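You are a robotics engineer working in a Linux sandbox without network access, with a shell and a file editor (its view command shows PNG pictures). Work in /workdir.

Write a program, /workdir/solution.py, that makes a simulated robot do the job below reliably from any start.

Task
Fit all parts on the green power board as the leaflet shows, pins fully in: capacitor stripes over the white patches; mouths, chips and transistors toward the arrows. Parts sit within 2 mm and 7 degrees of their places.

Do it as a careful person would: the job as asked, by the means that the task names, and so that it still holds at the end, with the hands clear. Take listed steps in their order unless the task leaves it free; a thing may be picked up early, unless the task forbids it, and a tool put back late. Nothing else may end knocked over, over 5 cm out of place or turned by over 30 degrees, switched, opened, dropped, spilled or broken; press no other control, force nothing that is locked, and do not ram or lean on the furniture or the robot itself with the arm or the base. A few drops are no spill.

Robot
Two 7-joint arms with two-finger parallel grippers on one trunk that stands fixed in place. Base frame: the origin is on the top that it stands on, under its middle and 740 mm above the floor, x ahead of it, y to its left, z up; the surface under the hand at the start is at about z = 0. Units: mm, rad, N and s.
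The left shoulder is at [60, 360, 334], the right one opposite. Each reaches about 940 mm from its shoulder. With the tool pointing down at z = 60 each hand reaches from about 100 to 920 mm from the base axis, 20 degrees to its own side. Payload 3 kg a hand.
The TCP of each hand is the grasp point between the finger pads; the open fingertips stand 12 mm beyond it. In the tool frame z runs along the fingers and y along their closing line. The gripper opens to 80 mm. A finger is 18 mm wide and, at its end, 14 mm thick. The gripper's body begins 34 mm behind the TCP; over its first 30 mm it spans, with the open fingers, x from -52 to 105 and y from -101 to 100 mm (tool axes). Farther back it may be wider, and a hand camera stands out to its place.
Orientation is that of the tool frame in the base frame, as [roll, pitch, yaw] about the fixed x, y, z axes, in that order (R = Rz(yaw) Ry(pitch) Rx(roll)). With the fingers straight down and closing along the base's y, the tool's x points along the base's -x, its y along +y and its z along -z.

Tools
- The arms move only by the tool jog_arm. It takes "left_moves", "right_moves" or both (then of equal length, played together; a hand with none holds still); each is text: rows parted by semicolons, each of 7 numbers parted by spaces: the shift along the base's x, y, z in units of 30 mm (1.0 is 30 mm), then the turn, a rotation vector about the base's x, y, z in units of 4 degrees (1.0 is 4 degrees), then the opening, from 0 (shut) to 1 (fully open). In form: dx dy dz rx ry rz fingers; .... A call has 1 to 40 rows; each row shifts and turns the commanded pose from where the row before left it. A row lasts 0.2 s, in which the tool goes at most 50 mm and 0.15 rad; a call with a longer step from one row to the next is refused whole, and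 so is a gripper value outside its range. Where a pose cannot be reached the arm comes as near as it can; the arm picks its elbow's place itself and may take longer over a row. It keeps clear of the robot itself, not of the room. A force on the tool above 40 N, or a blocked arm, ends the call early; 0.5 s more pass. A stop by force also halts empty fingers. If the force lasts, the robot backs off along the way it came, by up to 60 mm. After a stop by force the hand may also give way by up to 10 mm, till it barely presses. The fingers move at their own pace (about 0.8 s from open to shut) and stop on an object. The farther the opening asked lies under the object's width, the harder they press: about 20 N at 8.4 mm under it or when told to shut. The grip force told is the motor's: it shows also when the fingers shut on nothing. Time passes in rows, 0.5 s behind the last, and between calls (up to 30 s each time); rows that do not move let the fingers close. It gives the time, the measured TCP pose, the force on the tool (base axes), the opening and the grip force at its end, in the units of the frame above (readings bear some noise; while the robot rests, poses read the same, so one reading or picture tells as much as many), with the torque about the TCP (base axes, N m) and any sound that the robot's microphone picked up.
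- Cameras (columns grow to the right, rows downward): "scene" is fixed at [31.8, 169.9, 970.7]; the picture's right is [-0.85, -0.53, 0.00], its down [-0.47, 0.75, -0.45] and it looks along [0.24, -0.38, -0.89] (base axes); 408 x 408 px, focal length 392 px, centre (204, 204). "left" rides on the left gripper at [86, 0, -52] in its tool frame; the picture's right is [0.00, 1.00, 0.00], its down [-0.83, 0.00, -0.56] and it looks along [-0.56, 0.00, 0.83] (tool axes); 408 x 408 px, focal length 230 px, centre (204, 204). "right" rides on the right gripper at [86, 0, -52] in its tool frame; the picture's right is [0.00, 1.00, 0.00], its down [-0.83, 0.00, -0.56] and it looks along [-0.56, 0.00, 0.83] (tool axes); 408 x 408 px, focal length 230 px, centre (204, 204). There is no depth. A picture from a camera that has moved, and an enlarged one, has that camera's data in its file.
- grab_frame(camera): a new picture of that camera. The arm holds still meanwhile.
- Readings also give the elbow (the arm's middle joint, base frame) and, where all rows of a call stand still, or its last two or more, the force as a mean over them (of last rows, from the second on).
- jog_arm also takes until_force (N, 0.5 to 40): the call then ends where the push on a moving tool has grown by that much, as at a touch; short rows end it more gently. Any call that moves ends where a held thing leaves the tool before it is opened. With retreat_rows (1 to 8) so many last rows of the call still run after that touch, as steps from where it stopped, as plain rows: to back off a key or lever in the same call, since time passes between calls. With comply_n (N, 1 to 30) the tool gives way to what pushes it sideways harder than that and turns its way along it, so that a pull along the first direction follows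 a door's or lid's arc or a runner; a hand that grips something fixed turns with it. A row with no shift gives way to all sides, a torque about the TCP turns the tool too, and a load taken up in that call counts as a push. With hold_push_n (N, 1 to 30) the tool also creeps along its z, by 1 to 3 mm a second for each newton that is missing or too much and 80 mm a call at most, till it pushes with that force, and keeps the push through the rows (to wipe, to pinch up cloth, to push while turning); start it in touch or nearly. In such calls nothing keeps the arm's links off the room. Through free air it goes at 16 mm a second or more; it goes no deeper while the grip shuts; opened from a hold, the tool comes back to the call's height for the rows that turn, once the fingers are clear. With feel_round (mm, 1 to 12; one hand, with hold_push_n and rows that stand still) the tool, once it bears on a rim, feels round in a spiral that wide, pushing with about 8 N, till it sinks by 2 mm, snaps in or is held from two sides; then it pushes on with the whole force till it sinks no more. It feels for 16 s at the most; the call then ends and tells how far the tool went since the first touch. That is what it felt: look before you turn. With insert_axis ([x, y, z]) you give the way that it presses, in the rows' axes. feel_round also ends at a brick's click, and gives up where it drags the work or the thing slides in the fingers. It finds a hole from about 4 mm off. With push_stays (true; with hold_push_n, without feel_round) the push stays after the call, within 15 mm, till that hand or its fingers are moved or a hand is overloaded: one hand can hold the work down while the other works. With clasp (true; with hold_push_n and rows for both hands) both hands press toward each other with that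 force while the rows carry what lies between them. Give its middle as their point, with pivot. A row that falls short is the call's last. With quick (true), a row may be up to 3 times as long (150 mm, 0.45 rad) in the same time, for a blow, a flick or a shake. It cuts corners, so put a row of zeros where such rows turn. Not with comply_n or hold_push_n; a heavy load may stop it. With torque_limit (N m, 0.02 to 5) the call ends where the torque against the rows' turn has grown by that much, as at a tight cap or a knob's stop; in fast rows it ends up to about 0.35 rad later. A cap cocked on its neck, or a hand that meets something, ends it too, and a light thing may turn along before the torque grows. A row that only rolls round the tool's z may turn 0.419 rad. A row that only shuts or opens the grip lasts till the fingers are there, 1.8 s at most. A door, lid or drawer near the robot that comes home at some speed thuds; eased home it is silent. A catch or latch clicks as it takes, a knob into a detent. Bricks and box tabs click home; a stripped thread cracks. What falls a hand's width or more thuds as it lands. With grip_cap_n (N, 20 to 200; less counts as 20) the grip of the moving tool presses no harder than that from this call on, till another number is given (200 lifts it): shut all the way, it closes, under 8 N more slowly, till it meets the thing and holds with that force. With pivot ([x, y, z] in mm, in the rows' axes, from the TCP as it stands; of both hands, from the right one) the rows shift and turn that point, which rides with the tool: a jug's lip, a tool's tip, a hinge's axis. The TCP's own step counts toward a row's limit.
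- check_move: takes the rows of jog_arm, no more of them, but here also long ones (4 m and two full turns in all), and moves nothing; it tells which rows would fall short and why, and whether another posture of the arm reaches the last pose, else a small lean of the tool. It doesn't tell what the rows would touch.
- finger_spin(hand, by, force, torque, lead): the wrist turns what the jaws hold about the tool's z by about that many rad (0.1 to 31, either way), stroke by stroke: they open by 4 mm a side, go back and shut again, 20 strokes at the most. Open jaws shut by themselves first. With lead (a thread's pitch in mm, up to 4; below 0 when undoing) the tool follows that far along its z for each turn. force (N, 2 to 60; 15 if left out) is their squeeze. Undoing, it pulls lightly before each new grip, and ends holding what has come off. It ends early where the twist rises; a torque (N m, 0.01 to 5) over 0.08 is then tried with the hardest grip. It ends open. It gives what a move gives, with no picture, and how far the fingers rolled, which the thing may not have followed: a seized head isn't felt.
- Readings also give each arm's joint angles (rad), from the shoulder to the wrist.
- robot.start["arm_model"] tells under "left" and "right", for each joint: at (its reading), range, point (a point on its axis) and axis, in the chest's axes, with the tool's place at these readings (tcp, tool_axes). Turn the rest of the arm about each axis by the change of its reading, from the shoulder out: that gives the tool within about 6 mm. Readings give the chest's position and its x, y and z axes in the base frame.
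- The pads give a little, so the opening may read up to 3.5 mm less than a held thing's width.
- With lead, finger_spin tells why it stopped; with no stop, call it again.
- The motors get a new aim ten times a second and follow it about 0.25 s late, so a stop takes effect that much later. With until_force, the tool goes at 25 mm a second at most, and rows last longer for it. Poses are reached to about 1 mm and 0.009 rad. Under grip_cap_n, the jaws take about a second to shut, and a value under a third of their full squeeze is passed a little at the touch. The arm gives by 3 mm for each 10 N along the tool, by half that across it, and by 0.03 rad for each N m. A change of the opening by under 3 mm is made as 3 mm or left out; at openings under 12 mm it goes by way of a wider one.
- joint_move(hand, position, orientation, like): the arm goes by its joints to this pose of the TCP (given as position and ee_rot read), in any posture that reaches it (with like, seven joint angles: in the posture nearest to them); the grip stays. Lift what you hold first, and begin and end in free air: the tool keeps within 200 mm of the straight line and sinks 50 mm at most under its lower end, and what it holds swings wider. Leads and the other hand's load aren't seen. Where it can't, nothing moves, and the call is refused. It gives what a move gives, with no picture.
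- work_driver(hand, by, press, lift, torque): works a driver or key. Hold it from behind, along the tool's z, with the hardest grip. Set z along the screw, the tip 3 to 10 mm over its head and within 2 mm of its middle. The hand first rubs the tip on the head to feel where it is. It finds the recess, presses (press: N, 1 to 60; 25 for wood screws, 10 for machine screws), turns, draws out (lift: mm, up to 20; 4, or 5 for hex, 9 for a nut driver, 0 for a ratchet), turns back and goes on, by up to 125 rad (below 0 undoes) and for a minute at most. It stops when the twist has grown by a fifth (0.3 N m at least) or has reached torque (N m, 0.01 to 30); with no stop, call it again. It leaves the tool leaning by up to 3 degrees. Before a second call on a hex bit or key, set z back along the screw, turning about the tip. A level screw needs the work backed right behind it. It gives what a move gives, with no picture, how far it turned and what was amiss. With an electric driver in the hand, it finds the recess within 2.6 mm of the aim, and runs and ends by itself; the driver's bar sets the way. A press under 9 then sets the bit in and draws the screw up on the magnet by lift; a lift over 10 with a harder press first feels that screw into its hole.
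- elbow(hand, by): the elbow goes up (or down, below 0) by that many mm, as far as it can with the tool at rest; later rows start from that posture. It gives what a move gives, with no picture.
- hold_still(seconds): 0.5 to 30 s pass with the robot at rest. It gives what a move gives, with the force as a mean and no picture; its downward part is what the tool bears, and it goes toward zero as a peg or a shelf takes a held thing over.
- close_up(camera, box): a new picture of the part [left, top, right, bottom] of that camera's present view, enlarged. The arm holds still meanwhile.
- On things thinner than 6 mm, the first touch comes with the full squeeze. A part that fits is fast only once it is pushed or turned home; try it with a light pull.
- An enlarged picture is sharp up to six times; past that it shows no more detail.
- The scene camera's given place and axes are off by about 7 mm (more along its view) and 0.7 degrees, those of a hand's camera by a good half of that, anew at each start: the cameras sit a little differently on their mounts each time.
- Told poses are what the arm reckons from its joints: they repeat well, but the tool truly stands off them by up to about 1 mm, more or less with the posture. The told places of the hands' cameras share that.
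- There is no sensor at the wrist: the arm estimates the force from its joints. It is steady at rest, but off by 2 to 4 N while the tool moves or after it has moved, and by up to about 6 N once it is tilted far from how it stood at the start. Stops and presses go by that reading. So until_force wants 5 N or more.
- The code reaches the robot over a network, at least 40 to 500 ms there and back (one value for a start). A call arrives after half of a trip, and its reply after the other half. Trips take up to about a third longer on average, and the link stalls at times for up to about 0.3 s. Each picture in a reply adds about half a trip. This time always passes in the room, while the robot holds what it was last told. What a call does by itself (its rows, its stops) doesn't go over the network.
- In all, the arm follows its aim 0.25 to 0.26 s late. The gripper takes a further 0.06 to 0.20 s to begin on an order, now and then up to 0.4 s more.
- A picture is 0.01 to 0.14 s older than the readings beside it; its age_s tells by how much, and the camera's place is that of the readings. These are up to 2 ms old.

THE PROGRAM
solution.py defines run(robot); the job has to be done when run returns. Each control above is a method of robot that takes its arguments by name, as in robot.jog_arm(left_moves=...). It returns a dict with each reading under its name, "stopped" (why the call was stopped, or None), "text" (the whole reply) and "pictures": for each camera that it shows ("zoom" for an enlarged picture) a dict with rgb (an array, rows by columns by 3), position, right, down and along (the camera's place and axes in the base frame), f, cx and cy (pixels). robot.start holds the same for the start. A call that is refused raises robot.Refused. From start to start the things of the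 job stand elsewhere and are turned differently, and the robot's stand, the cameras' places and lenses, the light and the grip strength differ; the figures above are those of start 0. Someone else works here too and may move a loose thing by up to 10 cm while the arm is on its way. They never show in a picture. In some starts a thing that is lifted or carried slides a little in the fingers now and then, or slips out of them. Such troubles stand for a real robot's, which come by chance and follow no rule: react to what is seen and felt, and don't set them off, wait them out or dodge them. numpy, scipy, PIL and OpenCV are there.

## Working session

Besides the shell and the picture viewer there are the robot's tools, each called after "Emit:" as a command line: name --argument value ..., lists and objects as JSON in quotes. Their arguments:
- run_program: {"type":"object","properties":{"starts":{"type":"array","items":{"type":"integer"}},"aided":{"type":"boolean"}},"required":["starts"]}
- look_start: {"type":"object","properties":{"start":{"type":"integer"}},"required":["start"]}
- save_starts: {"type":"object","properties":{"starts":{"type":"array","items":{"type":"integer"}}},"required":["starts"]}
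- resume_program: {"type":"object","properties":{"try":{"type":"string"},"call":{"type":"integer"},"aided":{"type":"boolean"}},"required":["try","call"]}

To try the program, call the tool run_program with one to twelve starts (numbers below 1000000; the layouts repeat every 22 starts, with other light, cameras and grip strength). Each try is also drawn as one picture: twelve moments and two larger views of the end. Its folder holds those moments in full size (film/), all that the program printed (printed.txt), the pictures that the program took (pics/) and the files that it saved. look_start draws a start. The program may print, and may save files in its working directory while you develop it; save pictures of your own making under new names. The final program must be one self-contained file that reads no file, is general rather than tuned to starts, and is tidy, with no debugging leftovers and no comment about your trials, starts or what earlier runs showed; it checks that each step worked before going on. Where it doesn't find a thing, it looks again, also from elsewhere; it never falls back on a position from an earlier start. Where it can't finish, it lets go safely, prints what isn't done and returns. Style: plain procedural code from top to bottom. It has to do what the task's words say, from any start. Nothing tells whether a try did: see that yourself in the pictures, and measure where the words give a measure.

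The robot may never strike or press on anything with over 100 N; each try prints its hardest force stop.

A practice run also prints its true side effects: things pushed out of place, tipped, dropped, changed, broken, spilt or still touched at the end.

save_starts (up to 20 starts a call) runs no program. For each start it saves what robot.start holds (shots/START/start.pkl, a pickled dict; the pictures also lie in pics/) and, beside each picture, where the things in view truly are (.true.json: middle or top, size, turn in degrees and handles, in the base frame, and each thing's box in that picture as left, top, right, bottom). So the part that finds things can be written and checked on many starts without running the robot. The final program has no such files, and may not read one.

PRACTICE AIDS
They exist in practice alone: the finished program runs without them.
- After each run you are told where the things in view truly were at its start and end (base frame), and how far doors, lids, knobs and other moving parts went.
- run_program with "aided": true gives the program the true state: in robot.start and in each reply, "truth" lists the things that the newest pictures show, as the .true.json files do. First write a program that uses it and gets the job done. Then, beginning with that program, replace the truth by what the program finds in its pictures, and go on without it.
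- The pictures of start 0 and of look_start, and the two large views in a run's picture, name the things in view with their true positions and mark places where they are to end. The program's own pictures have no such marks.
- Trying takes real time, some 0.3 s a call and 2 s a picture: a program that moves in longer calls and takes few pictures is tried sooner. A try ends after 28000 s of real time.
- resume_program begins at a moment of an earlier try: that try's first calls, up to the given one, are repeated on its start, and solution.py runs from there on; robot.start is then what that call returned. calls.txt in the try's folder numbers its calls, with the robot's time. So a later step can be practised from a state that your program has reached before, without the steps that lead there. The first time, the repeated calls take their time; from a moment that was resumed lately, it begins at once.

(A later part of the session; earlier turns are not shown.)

```bash
cd /workdir; cat src/p8_act.py
```

```text
# ---------------------------------------------------------------- taking a part up

def set_fingers(hand, opening, gentle=False):
    S["opening"][hand] = min(opening, 80)
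    command("jog_arm", grip_cap_n=20 if gentle else 200, **{hand + "_moves": row(np.zeros(6), S["opening"][hand])})


def holds(hand, grip):
    """Whether the shut fingers stand about as wide as the part is."""
    if grip.get("rough"):
        return gap(hand) > 5
    return max(grip["width"] - 3.6, 0.7) < gap(hand) < max(grip["width"] + 3, 8)


def let_go(hand, spare):
    S["held"][hand] = None
    set_fingers(hand, max(gap(hand) + 2 + spare, 13))


def mark_covered(kind, pose):
    footprint = np.zeros(MAP_SIZE, np.float32)
    draw_part(footprint, kind, shift(0, 0, 5) @ pose)
    S["clutter"][(footprint > 0) & (S["furniture"] == 0)] = TALLEST
    map_heights()


def remember(kind, pose, first=True):
    """Notes a loose part, as the first or last of its kind to be looked at, and as a thing in the way."""
    rank = 0 if first else sum(not fit["rival"] and quality(fit) > 1 for fit in S["seen"])
    S["seen"].insert(rank, dict(kind=kind, pose=pose, score=500, colours=1, edges=1, rival=False))
    mark_covered(kind, pose)


def look_again(hand, fits, far):
    """The part's fit to a picture from far and a new one by the hand over it, or None if it is gone."""
    kind = fits[0]["kind"]
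    views = [dict(far, slack=np.eye(3)), photograph(hand, middle_of(fits[0]), 36)]
    fit = best_twin(max((refine(kind, fit["pose"], views) for fit in fits), key=merit), views, 5)
    grounded = set_down(kind, fit["pose"], views[1]["camera"][:3, 3])
    if abs(grounded[2, 3] - fit["pose"][2, 3]) < 5:
        fit = refine(kind, grounded, views, (2, 1.2, 0.7), fit["wobble"], (4, 4, 0.15, 0.3, 0.3, 0.3))
    near = judge(kind, fit["pose"], views[1:])
    return fit if near["edges"] + 0.25 * near["colours"] > 0.27 else None


def close_in(fits, view, seating, failed):
    """Brings a hand over a part and looks again from there; gives the grip, or None, and the part's pose."""
    kind, pose, ready, looks = fits[0]["kind"], fits[0]["pose"], None, 0
    for _ in range(9):
        grip = choose_grip(kind, pose, seating, failed, ready)
        if grip is None:
            break
        hand, T = grip["hand"], back(pose @ grip["pose"], STANDOFF)
        near = hand == ready and apart(tool(hand), T)[1] < 35 or looks > 2 or grip["use"] == "push"
        work_with(hand)
        if grip["opening"] < S["opening"][hand]:
            set_fingers(hand, grip["opening"])
        if not travel(hand, T, posture(hand, T, posture(hand, pose @ grip["pose"]))):
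            failed.append((hand, pose @ grip["pose"]))
            continue
        if grip["opening"] > S["opening"][hand]:
            set_fingers(hand, grip["opening"])
        if near:
            return grip, pose
        fits = [look_again(hand, fits, view)]
        if fits[0] is None:
            if setbacks(pose) > 1:
                failed.append((hand, pose @ grip["pose"]))
            break
        pose, ready, looks = fits[0]["pose"], hand, looks + 1
    return None, pose


def setbacks(pose):
    """Counts one more try that came to nothing at this pose, and gives their number."""
    S["setbacks"].append(pose)
    return sum(apart(pose, other)[0] < 8 for other in S["setbacks"])


def take_hold(grip, kind, pose):
    """Moves in from the standoff and shuts the fingers; tells whether they hold the part."""
    hand, T = grip["hand"], pose @ grip["pose"]
    follow(hand, [T], step=5, until_force=12)
    if apart(tool(hand), T)[0] < 2.5:
        set_fingers(hand, 0, grip.get("gentle"))
        if holds(hand, grip):
            S["held"][hand] = kind
            return True
        set_fingers(hand, grip["opening"])
    follow(hand, [back(T, STANDOFF)], step=15)
    return False


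def pry(grip):
    """Draws a held part out of the foam by tilting the hand over a fingertip that stands on it."""
    hand, fulcrum = grip["hand"], grip["fulcrum"]
    T = S["aim"][hand]
    limit = 0.07 * np.linalg.norm((fulcrum - T[:3, 3])[:2])  # the torque at which the fingertip bears 70 N
    for _ in range(4):
        left = np.arange(apart(T, tool(hand))[1], grip["degrees"], 0.8)
        if len(left) < 3 or follow(hand, [shift(0, 0, -4) @ tilted(T, fulcrum, d) for d in left], 1.5, torque_limit=limit):
            break


def foam_shift(before, after):
    """How far the foam round the hand goes along with it between two pictures: near 0 not at all, near 1 wholly."""
    ground = on_level(before, pixel_grid(before), FOAM_TOP)
    there = project(after, ground)
    clear = 1 - cv2.dilate(things_in(before) & things_in(after), disc(4))
    near = np.linalg.norm(ground - before["tool"][:3, 3], axis=2) < 80
    near &= (clear & sample(clear, there, cv2.BORDER_CONSTANT)) > 0
    first, second = (likeness(cv2.GaussianBlur(view["rgb"], (0, 0), 1.5), "foam") > 0.5 for view in (before, after))
    unlike_bench = (first != (sample(second.astype(np.uint8), there) > 0))[near].sum()
    return unlike_bench / (unlike_bench + (first != second)[near].sum() + 1)


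def foam_follows(hand):
    """Lifts the held part a little and moves it aside; tells whether the foam goes along."""
    T, views = shift(0, 0, 10) @ S["aim"][hand], []
    asides = [shift(*S["board"][:3, :3] @ [x, y, 3]) @ T for x, y in arc(17, start=45, step=90)]
    for P in (T, max(asides, key=lambda P: min(hand_room(P, gap(hand), 6), 5) - 9 * (effort(hand, [P]) is None))):
        follow(hand, [P], step=4)
        views.append(photograph(hand, P[:3, 3], 200))
    if foam_shift(*views) < 0.6:
        return False
    follow(hand, [T, shift(0, 0, -7) @ T], step=4)
    return True


def lift(grip, kind, pose):
    """Raises a part that the fingers have shut on; tells whether the hand has it, and nothing else with it."""
    hand = grip["hand"]
    if grip["use"] == "pry":
        pry(grip)
    if sticks_in_foam(kind, pose) and foam_follows(hand):
        let_go(hand, RELEASE)
    follow(hand, [shift(0, 0, 6) @ S["aim"][hand], lifted(S["aim"][hand])], step=12)
    S.pop("lost at", None)
    return bool(S["held"][hand])


def push(grip, pose):
    """Sets a fingertip down behind a part and shoves it out of a tight spot; gives where it should lie now."""
    hand, T = grip["hand"], pose @ grip["pose"]
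    if follow(hand, [T], step=5, until_force=9):
        follow(hand, [shift(*grip["stroke"]) @ T], step=4, until_force=14)
        pose = shift(*0.7 * (tool(hand) - T)[:2, 3], 0) @ pose
    T = shift(*-2 * unit(grip["way"])) @ S["aim"][hand]
    follow(hand, [T, lifted(T)], step=10)
    return pose


def shift_bin(index, goal):
    """Slides a bin by its inner wall till it stands this far to the outside of its place."""
    side, options = np.sign(BINS[index][0]), []
    wall, way = S["board"] @ bin_pose(index), S["board"][:3, 0] * side * (goal - S["bins aside"][index])
    for hand, heading, lean, y in itertools.product(HANDS, (90, 270), (0, -20, 20, 35), (-20, -60)):
        T = wall @ shift(-72 * side, y, 117) @ turn("z", heading) @ turn("y", lean) @ DOWN
        poses = [back(T, 70), T, shift(*way) @ T, back(shift(*way) @ T, 70)]
        work = effort(hand, poses) if all(headroom(carry(P, PALM_SKIN), 6) > 4 for P in poses) else None
        if work is not None:
            options.append((work + abs(lean) / 40 - y / 100, hand, T))
    for _, hand, T in sorted(options, key=lambda option: option[0])[:3]:
        work_with(hand)
        if not travel(hand, back(T, 70)):
            continue
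        set_fingers(hand, 44)
        if follow(hand, [T], step=5, until_force=10):
            set_fingers(hand, 0)
            if gap(hand) > 0.8:
                follow(hand, [shift(*way) @ T], step=5, until_force=15)
                S["bins aside"][index] += side * (tool(hand) - T)[:3, 3] @ S["board"][:3, 0]
            set_fingers(hand, 44)
        follow(hand, [back(S["aim"][hand], 70)], step=20)
        map_furniture(S["leaflet"], 5)
        if abs(S["bins aside"][index] - goal) < 15 or apart(wall, S["board"] @ bin_pose(index))[0] > 5:
            break


def fetch(fits, view, seating, failed):
    """Takes up a part and gives the grip; or else tries to make it easier to take up, and gives None."""
    kind = fits[0]["kind"]
    grip, pose = close_in(fits, view, seating, failed)
    if grip is None:
        remember(kind, pose, first=False)
        index = bin_in_the_way(pose[:3, 3])
        if seating and setbacks(pose) > 1:
            if index is None:
                make_room(carry(pose, MODELS[kind]["middle"]))
            else:
                shift_bin(index, 44 if S["bins aside"][index] < 20 else BINS[index][3])
            failed.clear()
        return None
    hand, T = grip["hand"], pose @ grip["pose"]
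    if grip["use"] == "push":
        pose = push(grip, pose)
    elif take_hold(grip, kind, pose) and lift(grip, kind, pose):
        return grip
    failed.append((hand, T))
    remember(kind, pose)
    return None


def make_room(spot):
    """Moves the nearest other loose part away from a spot."""
    near = [fit for fit in S["seen"] if lies_near(fit, spot, 110) and not lies_near(fit, spot, 12) and not fit["rival"]]
    for candidate in sorted(near, key=lambda fit: np.linalg.norm(middle_of(fit) - spot))[:3]:
        found = examine(candidate)
        grip = found and fetch(*found, [], [])
        if grip:
            put_down(grip, candidate["kind"], [])
            return


def put_down(grip, kind, seating):
    """Leaves the held part on free ground or, if there is no way to any, on what is under it."""
    hand, bumps = grip["hand"], 0
    work_with(hand)
    for attempt in range(5):
        T, pose = S["held"][hand] and rest_spot(hand, kind, grip, seating * (attempt < 2), attempt > 2) or (None, None)
        if T is not None and travel(hand, shift(0, 0, STANDOFF) @ T):
            if follow(hand, [shift(0, 0, 14) @ T], step=12, until_force=12):
                follow(hand, [shift(0, 0, 0.3) @ T], step=2, until_force=7)
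            if tool(hand)[2, 3] < T[2, 3] + 7 or bumps:
                break
            bumps += 1
            follow(hand, [shift(0, 0, STANDOFF) @ T], step=15)
        if T is not None:
            mark_covered(kind, pose)
    else:
        follow(hand, [placed(S["aim"][hand], [*S["aim"][hand][:2, 3], 15])], step=4, until_force=7)
    if S["held"][hand]:
        pose = tool(hand) @ inverse(grip["pose"])
        let_go(hand, SPARE)
        remember(kind, pose)
    follow(hand, [back(S["aim"][hand], STANDOFF)], step=15)


# ---------------------------------------------------------------- the part in the hand

def held_view(holder, camera, kind, grip):
    """A picture of the held part by either hand's camera, in the frame of the tool that holds it."""
    view = photograph(camera, carry(tool(holder) @ inverse(grip["pose"]), MODELS[kind]["middle"]), 33)
    T = inverse(tool(holder))
    return dict(view, camera=T @ view["camera"], blinds=[(T @ B, pack) for B, pack in view["blinds"]],
                slack=T[:3, :3] * (camera != holder), up=T[:3, 2])


def measure_held(kind, grip, views):
    """The grip as the pictures show it, or None if they don't show the part in the fingers."""
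    guess, trust = inverse(grip["pose"]), (3, 1, 3, 0.1, 0.3, 0.3)
    fit = refine(kind, guess, views, trust=trust)
    if fit["edges"] < 0.45:
        slips = [shift(x, 0, z + 6) @ turn("y", degrees) @ shift(0, 0, -6) @ guess
                 for x, z in ((0, 0), (5, 0), (-5, 0), (0, 5), (0, -5)) for degrees in (0, -20, 20, -40, 40)]
        slips = sorted((refine(kind, T, views, (3, 2), trust=trust) for T in slips), key=lambda f: -f["score"])
        fit = max(fit, refine(kind, slips[0]["pose"], views, trust=trust), key=lambda f: f["score"])
    fit = best_twin(fit, views, 10, (0,), trust=trust)
    return dict(grip, pose=inverse(fit["pose"])) if convincing(fit) else None


def meet(holder, grip, other_pose):
    """Brings the held part to where the other hand can get to this pose on it, and that hand near."""
    other = OTHER[holder]
    station = meeting({holder: grip["pose"], other: other_pose}) if S["held"][holder] else None
    if station is None:
        return False
    if apart(S["aim"][holder], station @ grip["pose"])[1] > 20 or apart(S["aim"][holder], station @ grip["pose"])[0] > 30:
        work_with(holder)
    return travel(holder, station @ grip["pose"]) and S["held"][holder] and travel(other, back(station @ other_pose, APPROACH))


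def hand_over(grip, kind, seating):
    """Passes the part to the other hand. Gives the grip of whichever hand had it last."""
    giver, taker = grip["hand"], OTHER[grip["hand"]]
    taking = best_taking(grip, seating)
    for _ in range(3):
        if taking is None or not meet(giver, grip, taking["pose"]):
            break
        S["opening"][taker] = taking["width"] + SPARE
        follow(taker, [back(S["aim"][taker], STANDOFF - APPROACH)], step=20)
        measured = measure_held(kind, grip, [held_view(giver, camera, kind, grip) for camera in HANDS])
        if measured:
            grip, pose = measured, tool(giver) @ inverse(measured["pose"])
            taking = best_taking(grip, seating, inverse(pose) @ tool(taker))
            if taking and apart(tool(taker), pose @ taking["pose"])[1] < 30:
                S["opening"][taker] = taking["width"] + SPARE
                follow(taker, [back(pose @ taking["pose"], 25)], step=12)
                if take_hold(dict(taking, opening=taking["width"] + SPARE), kind, pose):
                    let_go(giver, SPARE - 2)
                    follow(giver, [back(S["aim"][giver], 30), back(S["aim"][giver], APPROACH)], step=20)
                    return taking
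                seating = [other for other in seating if np.dot(apart(other["pose"], taking["pose"]), (1, 0.2)) > 4]
                taking = best_taking(grip, seating, taking["pose"])
        follow(taker, [back(S["aim"][taker], APPROACH - STANDOFF)], step=20)
        if not measured:
            break
    return grip


def inspect(grip, kind):
    """Shows the held part to the other hand's camera from two sides; gives the true grip, or None."""
    holder, viewer = grip["hand"], OTHER[grip["hand"]]
    foot = inverse(grip["pose"])[2, 3]
    poses = [shift(0, 0, foot + 12) @ turn("x", 180) @ turn("z", side) @ turn("y", -100) @ DOWN @ shift(0, 0, -45)
             for side in range(0, 360, 15)]
    near = inverse(tool(holder)) @ tool(viewer)
    for V in [min(poses, key=lambda V: apart(V, near)[1])] * int(np.linalg.norm(near[:3, 3]) < 200) + poses[6::12] + poses[::12]:
        if meet(holder, grip, grip["pose"] @ V):
            break
    else:
        return None
    S["opening"][viewer] = 60
    follow(viewer, [back(S["aim"][viewer], -APPROACH)], step=30)
    views = [held_view(holder, camera, kind, grip) for camera in (holder, viewer)]
    roll = np.clip(max(np.degrees(S["arms"][holder]["range"][6] - joints(holder)[6] + [0.3, -0.3]), key=abs), -150, 150)
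    follow(holder, [S["aim"][holder] @ turn("z", roll * k) for k in (0.5, 1)])
    views.append(held_view(holder, viewer, kind, grip))
    follow(viewer, [back(S["aim"][viewer], APPROACH)], step=30)
    measured = S["held"][holder] and measure_held(kind, grip, views)
    return dict(measured, seen=own_fit(kind, inverse(measured["pose"]), views[0]), gap=gap(holder)) if measured else None


def own_fit(kind, guess, view):
    """The part's pose in the hand as that hand's camera alone has it."""
    return refine(kind, guess, [view], (2, 1.2, 0.7), trust=(0.5, 0.5, 0.5, 0.02, 0.02, 0.02))


# ---------------------------------------------------------------- setting a part into its place

def sight_place(hand, number, grip):
    """The place's pose as this arm reckons it here, from the rings round its holes."""
    board = S["board of"][hand]
    place = board @ place_pose(number)
    hover = shift(0, 0, HOVER) @ place @ grip["pose"]
    aside = (place[:3, 3] - (hover @ S["mount"][hand])[:3, 3]) * [1, 1, 0]
    expected = carry(board, holes(missing()))
    expected = expected[np.linalg.norm(expected - place[:3, 3], axis=1) < 45]
    for share in (0.9, 0.6, 0.3, 0):
        T = shift(*aside * share + [0, 0, 12]) @ hover
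        row = project(dict(S["lens"][hand], camera=T @ S["mount"][hand]), place[:3, 3])[1]
        if (row > 35 and hand_is_clear(hand, T, 6) or share == 0) and effort(hand, [T]) is not None and travel(hand, T):
            rings = find_rings(photograph(hand, place[:3, 3], 42), place[:3, 3], 50)
            i, j = pair_up(expected, rings, 3.5, 0.7)
            if len(i):
                return shift(*(rings[j] - expected[i]).mean(0)) @ place
    return place


def settle(hand, T):
    """Moves to a pose and takes out what the joints' play leaves over."""
    follow(hand, [T], step=12)
    for _ in range(2):
        error = (T[:3, 3] - tool(hand)[:3, 3]) * [1, 1, 0]
        if np.linalg.norm(error) > 0.25:
            follow(hand, [shift(*0.8 * error) @ S["aim"][hand]])


def peck(hand, seat):
    """Lowers the part till it touches, at spot after spot, until its pins go in; tells whether they did."""
    offsets = [(0, 0), *arc(0.9, step=60, end=300), *arc(1.7, start=15, step=30)]
    for x, y in offsets:
        T = shift(x, y, 0) @ seat
        follow(hand, [placed(T, [*S["aim"][hand][:2, 3], T[2, 3] + PIN_LENGTH + 2])])
        settle(hand, shift(0, 0, PIN_LENGTH + 2) @ T)
        for force in (6, 9):
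            follow(hand, [placed(T, [*S["aim"][hand][:2, 3], T[2, 3] - 2.5])], step=1, until_force=force)
            height = tool(hand)[2, 3] - seat[2, 3]
            if height < 1 or PIN_LENGTH - 1.5 < height < PIN_LENGTH + 0.5:
                break
        if height < 2 or not S["held"][hand]:
            return height < 2
    return False


def has_slipped(grip, kind, distance, degrees):
    """Whether the fingers' gap or the hand's own camera shows the part otherwise than when it was measured."""
    hand = grip["hand"]
    if not S["held"][hand] or abs(gap(hand) - grip["gap"]) > 1:
        return True
    if grip["steady"]:
        return False
    now = own_fit(kind, grip["seen"]["pose"], held_view(hand, hand, kind, grip))
    moved, turned = apart(grip["seen"]["pose"], now["pose"])
    return moved > distance or turned > degrees or now["edges"] < 0.4 * grip["seen"]["edges"]


def set_in(grip, kind, number):
    """Takes the held part to its place and lowers it in; tells whether it went in."""
    hand = grip["hand"]
    work_with(hand)
    seat = sight_place(hand, number, grip) @ grip["pose"]
    if not S["held"][hand] or not travel(hand, shift(0, 0, HOVER) @ seat) or has_slipped(grip, kind, 1.2, 3.5):
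        return False
    done = follow(hand, [shift(0, 0, 14) @ seat], step=8, until_force=12) and peck(hand, seat) and not has_slipped(grip, kind, 2.5, 8)
    if done:
        let_go(hand, RELEASE - 1)
    follow(hand, [shift(0, 0, HOVER + 6 + seat[2, 3] - S["aim"][hand][2, 3]) @ S["aim"][hand]], step=12)
    return done


def seatable(grip, number):
    """The measured grip, or the same on the part turned round where that is as good, if it can seat the part."""
    for degrees in (0, 180) if PLACES[number][0] in EITHER_WAY else (0,):
        flip = turn("z", degrees)
        turned = dict(grip, pose=flip @ grip["pose"], seen=dict(grip["seen"], pose=grip["seen"]["pose"] @ flip))
        if seat_effort(grip["hand"], number, turned, 0) is not None:
            return turned
    return None


def deliver(grip, number, seating):
    """Sets a held part into its place and gives the hand that did it; or else puts the part down and gives None."""
    kind = PLACES[number][0]
    if grip["use"] == "hand over":
        grip = hand_over(grip, kind, seating)
    for attempt in range(4 if grip["use"] == "seat" else 0):
        measured = S["held"][grip["hand"]] and inspect(grip, kind)
        if not measured:
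            break
        measured["steady"] = attempt > 0 and np.less(apart(measured["pose"], grip["pose"]), (0.8, 2.5)).all()
        grip = seatable(measured, number)
        if grip is None:
            grip = measured
            break
        if set_in(grip, kind, number):
            return grip["hand"]
    if S["held"][grip["hand"]]:
        put_down(grip, kind, seating)
    return None


# ---------------------------------------------------------------- the job

TIME_LIMIT = 4500  # s; after this no new attempt is begun


def sits(number, view):
    """Whether a picture shows the part fully down in its place and the right way round."""
    kind, board = PLACES[number][0], S["board of"][view["hand"]]
    place = board @ place_pose(number)
    others = [(board @ place_pose(n), MODELS[PLACES[n][0]]["pack"]) for n in S["fitted"] if n != number]
    view = dict(view, blinds=view["blinds"] + [(T, pack) for T, pack in others if apart(T, place)[0] < 75])
    fit = refine(kind, place, [view], trust=(0.15, 0.15, 3, 0.03, 0.03, 0.03))
    turned = judge(kind, fit["pose"] @ turn("z", 180), [view])
    moved, tilted = apart(fit["pose"], place)
    return convincing(fit) and moved < 2 and tilted < 6 and turned["score"] < fit["score"] + 10


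def confirm(number, hand=None):
    """Whether a part sits in its place, as the hand over it or a camera from one of several sides shows."""
    middle = carry(S["board"] @ place_pose(number), MODELS[PLACES[number][0]]["middle"])
    if hand and sits(number, photograph(hand, middle, 36)):
        return True
    for stand in ((150, 65), (170, 90), (190, 50)):
        view = look(middle, 36, [stand] + FROM_NEAR)
        if view and sits(number, view):
            return True
    return False


def strike_off(number):
    """Counts a part that doesn't sit in its place as a loose one again."""
    place = S["board"] @ place_pose(number)
    S["fitted"].remove(number)
    S["lost at"] = [place[:3, 3]] * 2
    remember(PLACES[number][0], place)


def fit_part(number):
    """Finds a part for this place and fits it, starting over where a step goes wrong."""
    kind, failed, seating = PLACES[number][0], [], seating_grips(number)
    for _ in range(14 if seating else 0):
        found = S["reading"]["t"] < TIME_LIMIT and locate(kind)
        if not found:
            break
        grip = fetch(*found, seating, failed)
        hand = grip and deliver(grip, number, seating)
        if hand:
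            S["fitted"].append(number)
            map_heights()
            if confirm(number, hand):
                return True
            strike_off(number)
    return False


def prepare():
    """Finds the board, learns the cameras' mounts and looks over the bench."""
    for hand in HANDS:
        park(hand)
    if not find_board():
        return False
    S["board of"] = {hand: S["board"] for hand in HANDS}
    map_furniture(shift(0, 250, 0), 100)
    for hand in HANDS[::-1]:
        calibrate(hand)
    S["board"] = S["board of"]["right"]
    views = list(filter(None, (look(carry(S["board"], [x, y, 0]), 190, FROM_ABOVE) for x, y in SURVEY)))
    S["leaflet"] = find_leaflet(views)
    map_furniture(S["leaflet"], 5)
    for view in views:
        take_stock(view, list(SHAPES))
    return True


def check_board():
    """Looks over all fitted parts once more, and strikes off those that no longer sit."""
    unsure = list(S["fitted"])
    for x, elevation in itertools.product((-80, 0, 80), (90, 60)):
        view = look(carry(S["board"], [x, 0, BOARD_TOP + 12]), 85, [(220, elevation)] + FROM_NEAR)
        unsure = [n for n in unsure if not (view and abs(PLACES[n][1] - x) < 45 and sits(n, view))]
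    for number in unsure:
        if not confirm(number):
            strike_off(number)


def missing():
    return [number for number in range(len(PLACES)) if number not in S["fitted"]]


def clear_hands():
    """Lowers what a hand still holds till it touches, lets go, and folds both arms."""
    for hand in HANDS:
        if S["held"][hand]:
            follow(hand, [placed(tool(hand), [*tool(hand)[:2, 3], 15])], step=4, until_force=7)
            let_go(hand, SPARE)
            follow(hand, [back(S["aim"][hand], STANDOFF)], step=15)
        park(hand)


def safely(step, *arguments):
    """Does a step; if it breaks off, says so and frees the hands."""
    try:
        return step(*arguments)
    except (S["robot"].Refused, ArithmeticError, LookupError, RuntimeError, TypeError, ValueError, cv2.error) as error:
        print("A step broke off: %r" % error)
        clear_hands()
        return None


def run(robot):
    S.update({"robot": robot, "reading": robot.start, "fitted": [], "seen": [], "setbacks": [], "bins aside": [0, 0]})
    S.update(held={hand: None for hand in HANDS}, aim={hand: tool(hand) for hand in HANDS},
             opening={hand: gap(hand) for hand in HANDS}, working="right")
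    read_arm_model()
    read_mounts()
    if safely(prepare) or safely(prepare):
        for _ in range(3):
            for number in missing():
                safely(fit_part, number)
            safely(check_board)
            if not missing() or S["reading"]["t"] > TIME_LIMIT:
                break
    else:
        print("The board was not found.")
    for index in np.flatnonzero(S["bins aside"]):
        safely(shift_bin, index, 0)
    clear_hands()
    for number in missing():
        print("Not fitted: part %d of the leaflet, a %s." % (number + 1, PLACES[number][0]))
```

```bash
cd /workdir; cat src/p3_world.py; cat dev/cov.py
```

```text
# ---------------------------------------------------------------- keeping clear of things

def box_skin(box, spacing):
    """Points on the faces of a box."""
    axes = [np.linspace(box[i], box[i + 1], int(np.ceil((box[i + 1] - box[i]) / spacing)) + 1) for i in (0, 2, 4)]
    points = np.stack(np.meshgrid(*axes, indexing="ij"), -1).reshape(-1, 3)
    return points[((points == box[0::2]) | (points == box[1::2])).any(1)]


FINGER_SKIN = np.vstack([box_skin(b, 4.6) for b in FINGER])
PALM_SKIN = np.vstack([box_skin(np.add(b, [-2, 2, -2, 2, -1, 1]), 12) for b in PALM])
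BALL = unit(np.array([p for p in itertools.product((-1, 0, 1), repeat=3) if any(p)], float))


def finger_skin(opening):
    one = FINGER_SKIN + [0, opening / 2, 0]
    return np.vstack([one, one * [1, -1, 1]])


def finger_boxes(least, most):
    """The boxes that both fingers sweep between two openings."""
    one = np.array(FINGER) + [0, 0, least / 2, most / 2, 0, 0]
    return np.vstack([one, one[:, [0, 1, 3, 2, 4, 5]] * [1, 1, -1, -1, 1, 1]])


def place_pose(number):
    _, x, y, degrees = PLACES[number]
    return shift(x, y, BOARD_TOP) @ turn("z", degrees)


def map_cells(points):
    cells = np.rint(carry(inverse(S["board"]), points)[..., :2] - MAP_CORNER).astype(int)
    return np.clip(cells[..., 0], 0, MAP_SIZE[0] - 1), np.clip(cells[..., 1], 0, MAP_SIZE[1] - 1)


def bin_pose(index):
    x, y, degrees, _ = BINS[index]
    return shift(x + np.sign(x) * S["bins aside"][index], y, 0) @ turn("z", degrees)


def map_furniture(leaflet, doubt):
    """Heights of the bench and of what stands on it for good, on a 1 mm grid."""
    H = np.zeros(MAP_SIZE, np.float32)
    x0, y0 = MAP_CORNER
    cells = np.stack([*np.mgrid[x0:x0 + MAP_SIZE[0], y0:y0 + MAP_SIZE[1]], H], -1)
    for pose, margin in ((leaflet, doubt), NEXT_LEAFLET):
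        x, y, _ = np.moveaxis(carry(inverse(pose), cells), 2, 0)
        ramp = np.clip((y + 1 + margin / 2) * np.tan(np.radians(LEAFLET[2])), 0, LEAFLET[1])
        np.maximum(H, ramp * (np.abs(x) < LEAFLET[0] + margin), out=H)
    for left, right, near, far, height in FURNITURE:
        H[left - x0:right - x0 + 1, near - y0:far - y0 + 1] = height
    for index, (*box, height) in itertools.product((0, 1), BIN):
        corners = carry(shift(-x0, -y0, 0) @ bin_pose(index), [(a, b, 0) for a in box[:2] for b in box[2:]])
        cv2.fillConvexPoly(H, cv2.convexHull(np.rint(corners[:, 1::-1]).astype(np.int32)), height)
    for hand, (outline, height) in itertools.product(HANDS, FOOT):
        i, j = map_cells(S["arms"][hand]["point"][0] + [(x, y * side, 0) for x, y in outline for side in (1, -1)])
        cv2.fillConvexPoly(H, cv2.convexHull(np.c_[j, i].astype(np.int32)), height)
    feet = [(*MAST, 2000)] + [(*S["arms"][hand]["point"][0, :2], 75, 140) for hand in HANDS]
    for x, y, radius, height in feet:
        i, j = map_cells([x, y, 0])
        cv2.circle(H, (int(j), int(i)), radius, height, -1)
    unseen = S.get("furniture", 1) > 0  # what hasn't been seen bare counts as covered
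    S["clutter"] = (np.where(unseen, TALLEST, S.get("clutter", 0)) * (H == 0)).astype(np.uint8)
    S["furniture"], S["foam"] = H, S.get("foam", np.zeros(MAP_SIZE, np.uint8))
    map_heights()


def grown(H, radius):
    size = 2 * radius + 1
    shape = cv2.MORPH_ELLIPSE if radius < 10 else cv2.MORPH_RECT
    return cv2.dilate(H, cv2.getStructuringElement(shape, (size, size)))


def draw_part(H, kind, pose):
    for solid in MODELS[kind]["solids"]:
        corners = carry(pose, solid)
        i, j = map_cells(corners)
        i0, j0 = i.min(), j.min()
        patch = H[i0:i.max() + 1, j0:j.max() + 1]
        outline = cv2.convexHull(np.c_[j - j0, i - i0].astype(np.int32))
        np.maximum(patch, cv2.fillConvexPoly(np.zeros_like(patch), outline, float(corners[:, 2].max())), out=patch)


def map_heights():
    """Brings the height maps up to date: as they are, and grown by some safety margins."""
    known = np.zeros(MAP_SIZE, np.float32)
    for fit in S["seen"]:
        draw_part(known, fit["kind"], shift(0, 0, 4) @ fit["pose"])
    known, ground = grown(known, 10), FOAM_TOP * S["foam"]
    fixed = np.maximum(S["furniture"], ground)
    for number in S["fitted"]:
        draw_part(fixed, PLACES[number][0], S["board"] @ place_pose(number))
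    H = np.maximum(fixed, np.where((S["clutter"] >= CLUTTER) & (known > 0), known, ground + S["clutter"]))
    S["heights"] = {radius: grown(H, radius) for radius in (0, 1, 3, 6, 20)}
    S["heights"]["fixed"] = grown(fixed, 2)


def headroom(points, margin):
    """How far the lowest of these points is over whatever lies within the margin around it."""
    return (points[..., 2] - (S["heights"][margin][map_cells(points)] if "heights" in S else 195)).min(-1)


def hand_room(T, opening, margin):
    """How far the hand is over what lies under it, with this margin round the fingers."""
    return min(headroom(carry(T, finger_skin(opening)), margin),
               headroom(carry(T, PALM_SKIN), margin if margin == "fixed" else 3))


def ball_room(middles):
    """How far the hand's balls, at these places, are from where the robot stops them before the foot of either arm."""
    balls = middles[..., None, :] - [S["arms"][hand]["point"][0] * [1, 1, 0] for hand in HANDS]
    foot = np.linalg.norm(balls - [3, 0, 80], axis=-1) - 90
    column = np.linalg.norm(balls - np.clip(balls, [0, 0, 120], [0, 0, 334]), axis=-1) - 47
    return (np.minimum(foot, column) - HAND_BALLS[:, 3:]).min((-2, -1))


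def foot_room(T):
    return ball_room(carry(T, HAND_BALLS[:, :3]))


def arm_balls(T, points, axes):
    """The arm as a chain of balls, in the order of ARM_RADII."""
    shoulder, elbow, wrist = points[1], points[3], points[5]
    return np.array([shoulder - [0, 0, 250], shoulder - [0, 0, 165], shoulder - [0, 0, 80],
                     shoulder - 70 * axes[1], shoulder + 70 * axes[1], *np.linspace(shoulder, points[2], 4)[:3],
                     elbow - 55 * axes[3], elbow + 55 * axes[3], *np.linspace(elbow, wrist, 5)[1:4],
                     wrist - 45 * axes[5], wrist + 45 * axes[5],
                     *carry(T, [(0, 0, -215), (0, 0, -140), (0, -65, -70), (0, 0, -70), (0, 65, -70), (90, 0, -65), (0, 0, -15)])])


def ball_gaps(one, two):
    return np.linalg.norm(one[:, None] - two, axis=2) - ARM_RADII[:, None] - ARM_RADII


def arm_room(hand, q, other=None):
    """The arm's least distance from its own foot and, at the given joint angles, the other arm; -1 if it meets the room."""
    T, points, axes = forward(hand, q)
    middles = arm_balls(T, points, axes)
    if headroom((middles[8:17, None] + ARM_RADII[8:17, None, None] * BALL).reshape(-1, 3), 6) < 5:
        return -1
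    room = min(ball_gaps(middles, middles)[13:, :6].min(), foot_room(T) - 1)
    return room if other is None else min(room, ball_gaps(middles, arm_balls(*forward(OTHER[hand], other))).min())


def hand_is_clear(hand, T, margin):
    """Whether the hand, with room for a part if it holds one, keeps this margin."""
    skin = [PALM_SKIN[::2], finger_skin(S["opening"][hand])[::5]]
    if S["held"][hand]:
        skin.append(BALL * 26 + [0, 0, 14])
    return headroom(carry(T, np.vstack(skin)), margin) > margin


def strain(hand, q):
    """A cost for a posture: 0 where the arm is at ease."""
    ends = S["arms"][hand]["range"]
    room = np.minimum(q - ends[:, 0], ends[:, 1] - q)
    return 4 * np.maximum(0.3 - room, 0).sum() + 2 * max(1.3 - q[3], 0) + 2 * max(abs(q[2]) - 0.3, 0)


def effort(hand, poses, other=TUCKED):
    """What the worst of these poses costs the arm, or None if it does not get to all of them."""
    if min(map(foot_room, poses)) < ARM_MARGIN:
        return None
    q, worst = None, 0
    for T in poses:
        q, last = posture(hand, T, q), q
        if q is None or abs(q[2]) > 1.6 or last is not None and np.abs(q - last).max() > 1:
            return None
        room = arm_room(hand, q, other)
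        if room < ARM_MARGIN:
            return None
        worst = max(worst, strain(hand, q) + max(45 - room, 0) / 20)
    return worst


# ---------------------------------------------------------------- getting about

def back(T, distance):
    return T @ shift(0, 0, -distance)


def line(A, B, spacing=15):
    """Poses on the straight way from A to B."""
    d = difference(A, B)
    n = int(max(np.linalg.norm(d[:3]), 150 * np.linalg.norm(d[3:])) / spacing) + 1
    return [placed(twist(d[3:] * k) @ A, A[:3, 3] + d[:3] * k) for k in np.arange(1, n + 1) / n]


def swing_is_clear(hand, start, end, least):
    """Whether the arm can go straight from one set of joint angles to the other, keeping this much room."""
    way = np.linspace(start, end, int(np.abs((end - start) * [1, 1, 1, 1, 0.7, 0.7, 0.5]).max() / 0.05) + 2)
    return (all(hand_is_clear(hand, forward(hand, q)[0], 20) for q in (*way[::-5], *way))
            and all(arm_room(hand, q, joints(OTHER[hand])) > least for q in (*way[::-6], *way[1::2])))


def route(hand, start, end):
    """Postures through which the arm can swing from one to the other, or None."""
    least = np.clip(min(arm_room(hand, q, joints(OTHER[hand])) for q in (start, end)) - 3, 0, 30)
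    if swing_is_clear(hand, start, end, least):
        return [end]
    chance, trees, ends = np.random.default_rng(0), ([[start]], [[end]]), S["arms"][hand]["range"]
    for attempt in range(150):
        via = start + (end - start) * (0.5 + (chance.random(7) - 0.5) * min(attempt / 10, 1))
        via[1:6] += (TUCKED - via)[1:6] * chance.random() * min(0.15 + attempt / 20, 1)
        via[[1, 3, 5]] += chance.normal(0, 1, 3) * min(attempt / 80, 0.5)
        via = np.clip(via, ends[:, 0] + 0.15, ends[:, 1] - 0.15)
        if max(arm_balls(*forward(hand, via))[:, 2]) > 800 or not swing_is_clear(hand, via, via, least):
            continue
        ways = [next((way for way in tree if swing_is_clear(hand, way[-1], via, least)), None) for tree in trees]
        if all(ways):
            return ways[0][1:] + [via] + ways[1][::-1]
        for tree, way in zip(trees, ways):
            if way and len(tree) < 5 and attempt > 15:
                tree.append(way + [via])
    return None


def hops(hand, start, end):
    """Postures on the straight way between which the tool neither sags nor bulges much."""
    spots = np.array([forward(hand, q)[0][:3, 3] for q in np.linspace(start, end, 9)])
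    bulge = np.linalg.norm(spots - np.linspace(spots[0], spots[-1], 9), axis=1).max()
    if bulge < 140 and spots[:, 2].min() > spots[[0, -1], 2].min() - 30 and np.abs(end - start).max() < 2.6:
        return [end]
    return hops(hand, start, (start + end) / 2) + hops(hand, (start + end) / 2, end)


def swing(hand, end):
    """Moves the joints to these angles; tells whether the arm got there."""
    for q in hops(hand, joints(hand), end):
        T = forward(hand, q)[0]
        try:
            reply = command("joint_move", hand=hand, position=T[:3, 3].tolist(), like=q.tolist(),
                            orientation=Rotation.from_matrix(T[:3, :3]).as_euler("xyz").tolist())
            arrived = not reply["stopped"] and apart(tool(hand), T)[0] < 5
            S["aim"][hand] = T if arrived else tool(hand)
        except S["robot"].Refused:
            steps = np.linspace(joints(hand), q, int(np.abs(q - joints(hand)).max() / 0.08) + 2)[1:]
            arrived = follow(hand, [forward(hand, between)[0] for between in steps])
        if not arrived or np.abs(joints(hand) - q).max() > 0.7:
            return False
    return True


def gateways(hand, T, q):
    """Poses in free air from which the hand can come straight to this one, with their postures, the best first."""
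    opening, found = S["opening"][hand], []
    least_room, least_foot = min(hand_room(T, opening, 1), 1) - 1, min(foot_room(T), ARM_MARGIN + 1) - 1
    ways = [(0, 0, 1), -T[:3, 2]] + [(x, y, 0.6) for x, y in arc(0.8, start=0, step=45, end=315)]
    for distance, (index, way) in itertools.product((0, 30, 60, 100, 150, 220), enumerate(ways)):
        gate = shift(*np.multiply(way, distance)) @ T
        if index and not distance or any(distance == d for _, d, _, _ in found) and index > 1:
            continue
        if not (hand_is_clear(hand, shift(0, 0, -15) @ gate, 20)
                and all(foot_room(P) > least_foot and hand_room(P, opening, 1) > least_room for P in line(T, gate))):
            continue
        angles = posture(hand, gate, q) if distance else q
        room = -1 if angles is None or np.abs(angles - q).max() > 1 else arm_room(hand, angles, joints(OTHER[hand]))
        if room > ARM_MARGIN:
            found.append((distance + 40 * (index > 1) + 8 * max(28 - room, 0), distance, gate, angles))
        if sum(cost < distance + 1 for cost, *_ in found) > 2:
            break
    return [(gate, angles) for _, _, gate, angles in sorted(found, key=lambda item: item[0])]


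def travel(hand, T, goal=None):
    """Takes the hand through free air to a pose; tells whether it got there."""
    goal, held = posture(hand, T) if goal is None else goal, S["held"][hand]
    if goal is None or arm_room(hand, goal, joints(OTHER[hand])) < ARM_MARGIN:
        return False
    if np.abs(goal - joints(hand)).max() < 0.5 and all(hand_is_clear(hand, P, 6) for P in line(S["aim"][hand], T)):
        if follow(hand, [T]):
            return True
    entries = gateways(hand, T, goal)
    for rank in (0, 1, 2):
        exits = gateways(hand, S["aim"][hand], joints(hand))
        if not (exits and entries) or S["held"][hand] != held:
            break
        (way_out, first), (way_in, last) = exits[min(rank, len(exits) - 1)], entries[min(rank, len(entries) - 1)]
        way = route(hand, first, last)
        if way and apart(way_out, S["aim"][hand])[0] > 1:
            way = follow(hand, [way_out], step=30) and way
            if way and np.abs(joints(hand) - first).max() > 0.15:
                way = route(hand, joints(hand), last)
        if way and all(swing(hand, q) for q in way):
            return apart(way_in, T)[0] < 1 or follow(hand, [T], step=30)
    return False


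def park(hand):
    """Folds the arm over its own shoulder, out of the other one's way."""
    T = forward(hand, TUCKED)[0]
    if apart(S["aim"][hand], T)[0] < 1 or travel(hand, T, TUCKED):
        return True
    toward = T[:3, 3] + [170, 0, -100] - tool(hand)[:3, 3]
    follow(hand, [shift(0, 0, 50) @ tool(hand), shift(*unit(toward) * 80 + [0, 0, 50]) @ tool(hand)], step=15, until_force=15)
    return travel(hand, T, TUCKED)


def work_with(hand):
    if not park(OTHER[hand]) and park(hand):
        park(OTHER[hand])
    S["working"] = hand
exec(open('/workdir/dev/fake.py').read())
cv2.setNumThreads(1)
C=pickle.load(open('/workdir/dev/cov.pkl','rb')); KINDS=[p[0] for p in PLACES]; _cur=[None]
def setup(n,i):
    """layout n; part i of its list is the target, earlier kinds are gone"""
    if _cur[0]!=n:
        st=pickle.loads(zlib.decompress(C[n]['state'])); S.clear(); S['bins aside']=[0,0]; S.update(st); map_furniture(C[n]['leaflet'],5); _cur[:]=n,st['clutter'],st['foam']
    parts=C[n]['parts']; me=parts[i]; foot=np.zeros(MAP_SIZE,np.float32)
    for p in parts: draw_part(foot,p['kind'],shift(0,0,5)@p['pose'])
    S['foam']=_cur[2].copy(); S['clutter']=np.minimum(_cur[1],CLUTTER)*(grown(foot,12)==0); foot[:]=0
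    i_,j_=map_cells(middle_of(me)); m=np.zeros(MAP_SIZE,np.uint8); cv2.circle(m,(int(j_),int(i_)),90,1,-1); m[:900-370,:560+200]=0; S['clutter'][m>0]=0
    rest=[p for p in parts if p is not me and KINDS.index(p['kind'])>=KINDS.index(me['kind'])]
    for p in rest: draw_part(foot,p['kind'],shift(0,0,5)@p['pose'])
    S['clutter'][grown(foot,2)>0]=TALLEST; S['seen']=[dict(p,rival=False) for p in rest]; number=KINDS.index(me['kind']); S['fitted']=list(range(number)); map_heights()
    S['reading']={}; S['opening']={h:40 for h in HANDS}
    for h in HANDS: setq(h,TUCKED); S['reading'][h+'_finger_gap']=40
    return me['kind'],me['pose'],number
def say(g): return g and '%s %s%s c%.1f'%(g['hand'][0],g['use'],'R'*bool(g.get('rough')),g['cost'])
if __name__=='__main__' and len(sys.argv)>1 and sys.argv[1] in '01':
    for n in range(int(sys.argv[1]),22,2):
        res=[]; t=time.process_time(); cache={}
        for i in range(len(C[n]['parts'])):
            k,pose,number=setup(n,i); cache.setdefault(number,None); seat=cache[number]=cache[number] or seating_grips(number)
            g=choose_grip(k,pose,seat,[])
            if not g or g['use'] not in('seat','hand over'): res.append('%d:%s%s %s'%(i,k[:7],middle_of(dict(kind=k,pose=pose))[:2].round().astype(int).tolist(),say(g)))
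        print(n,'%.0fs'%(time.process_time()-t),' | '.join(res),flush=True)
```

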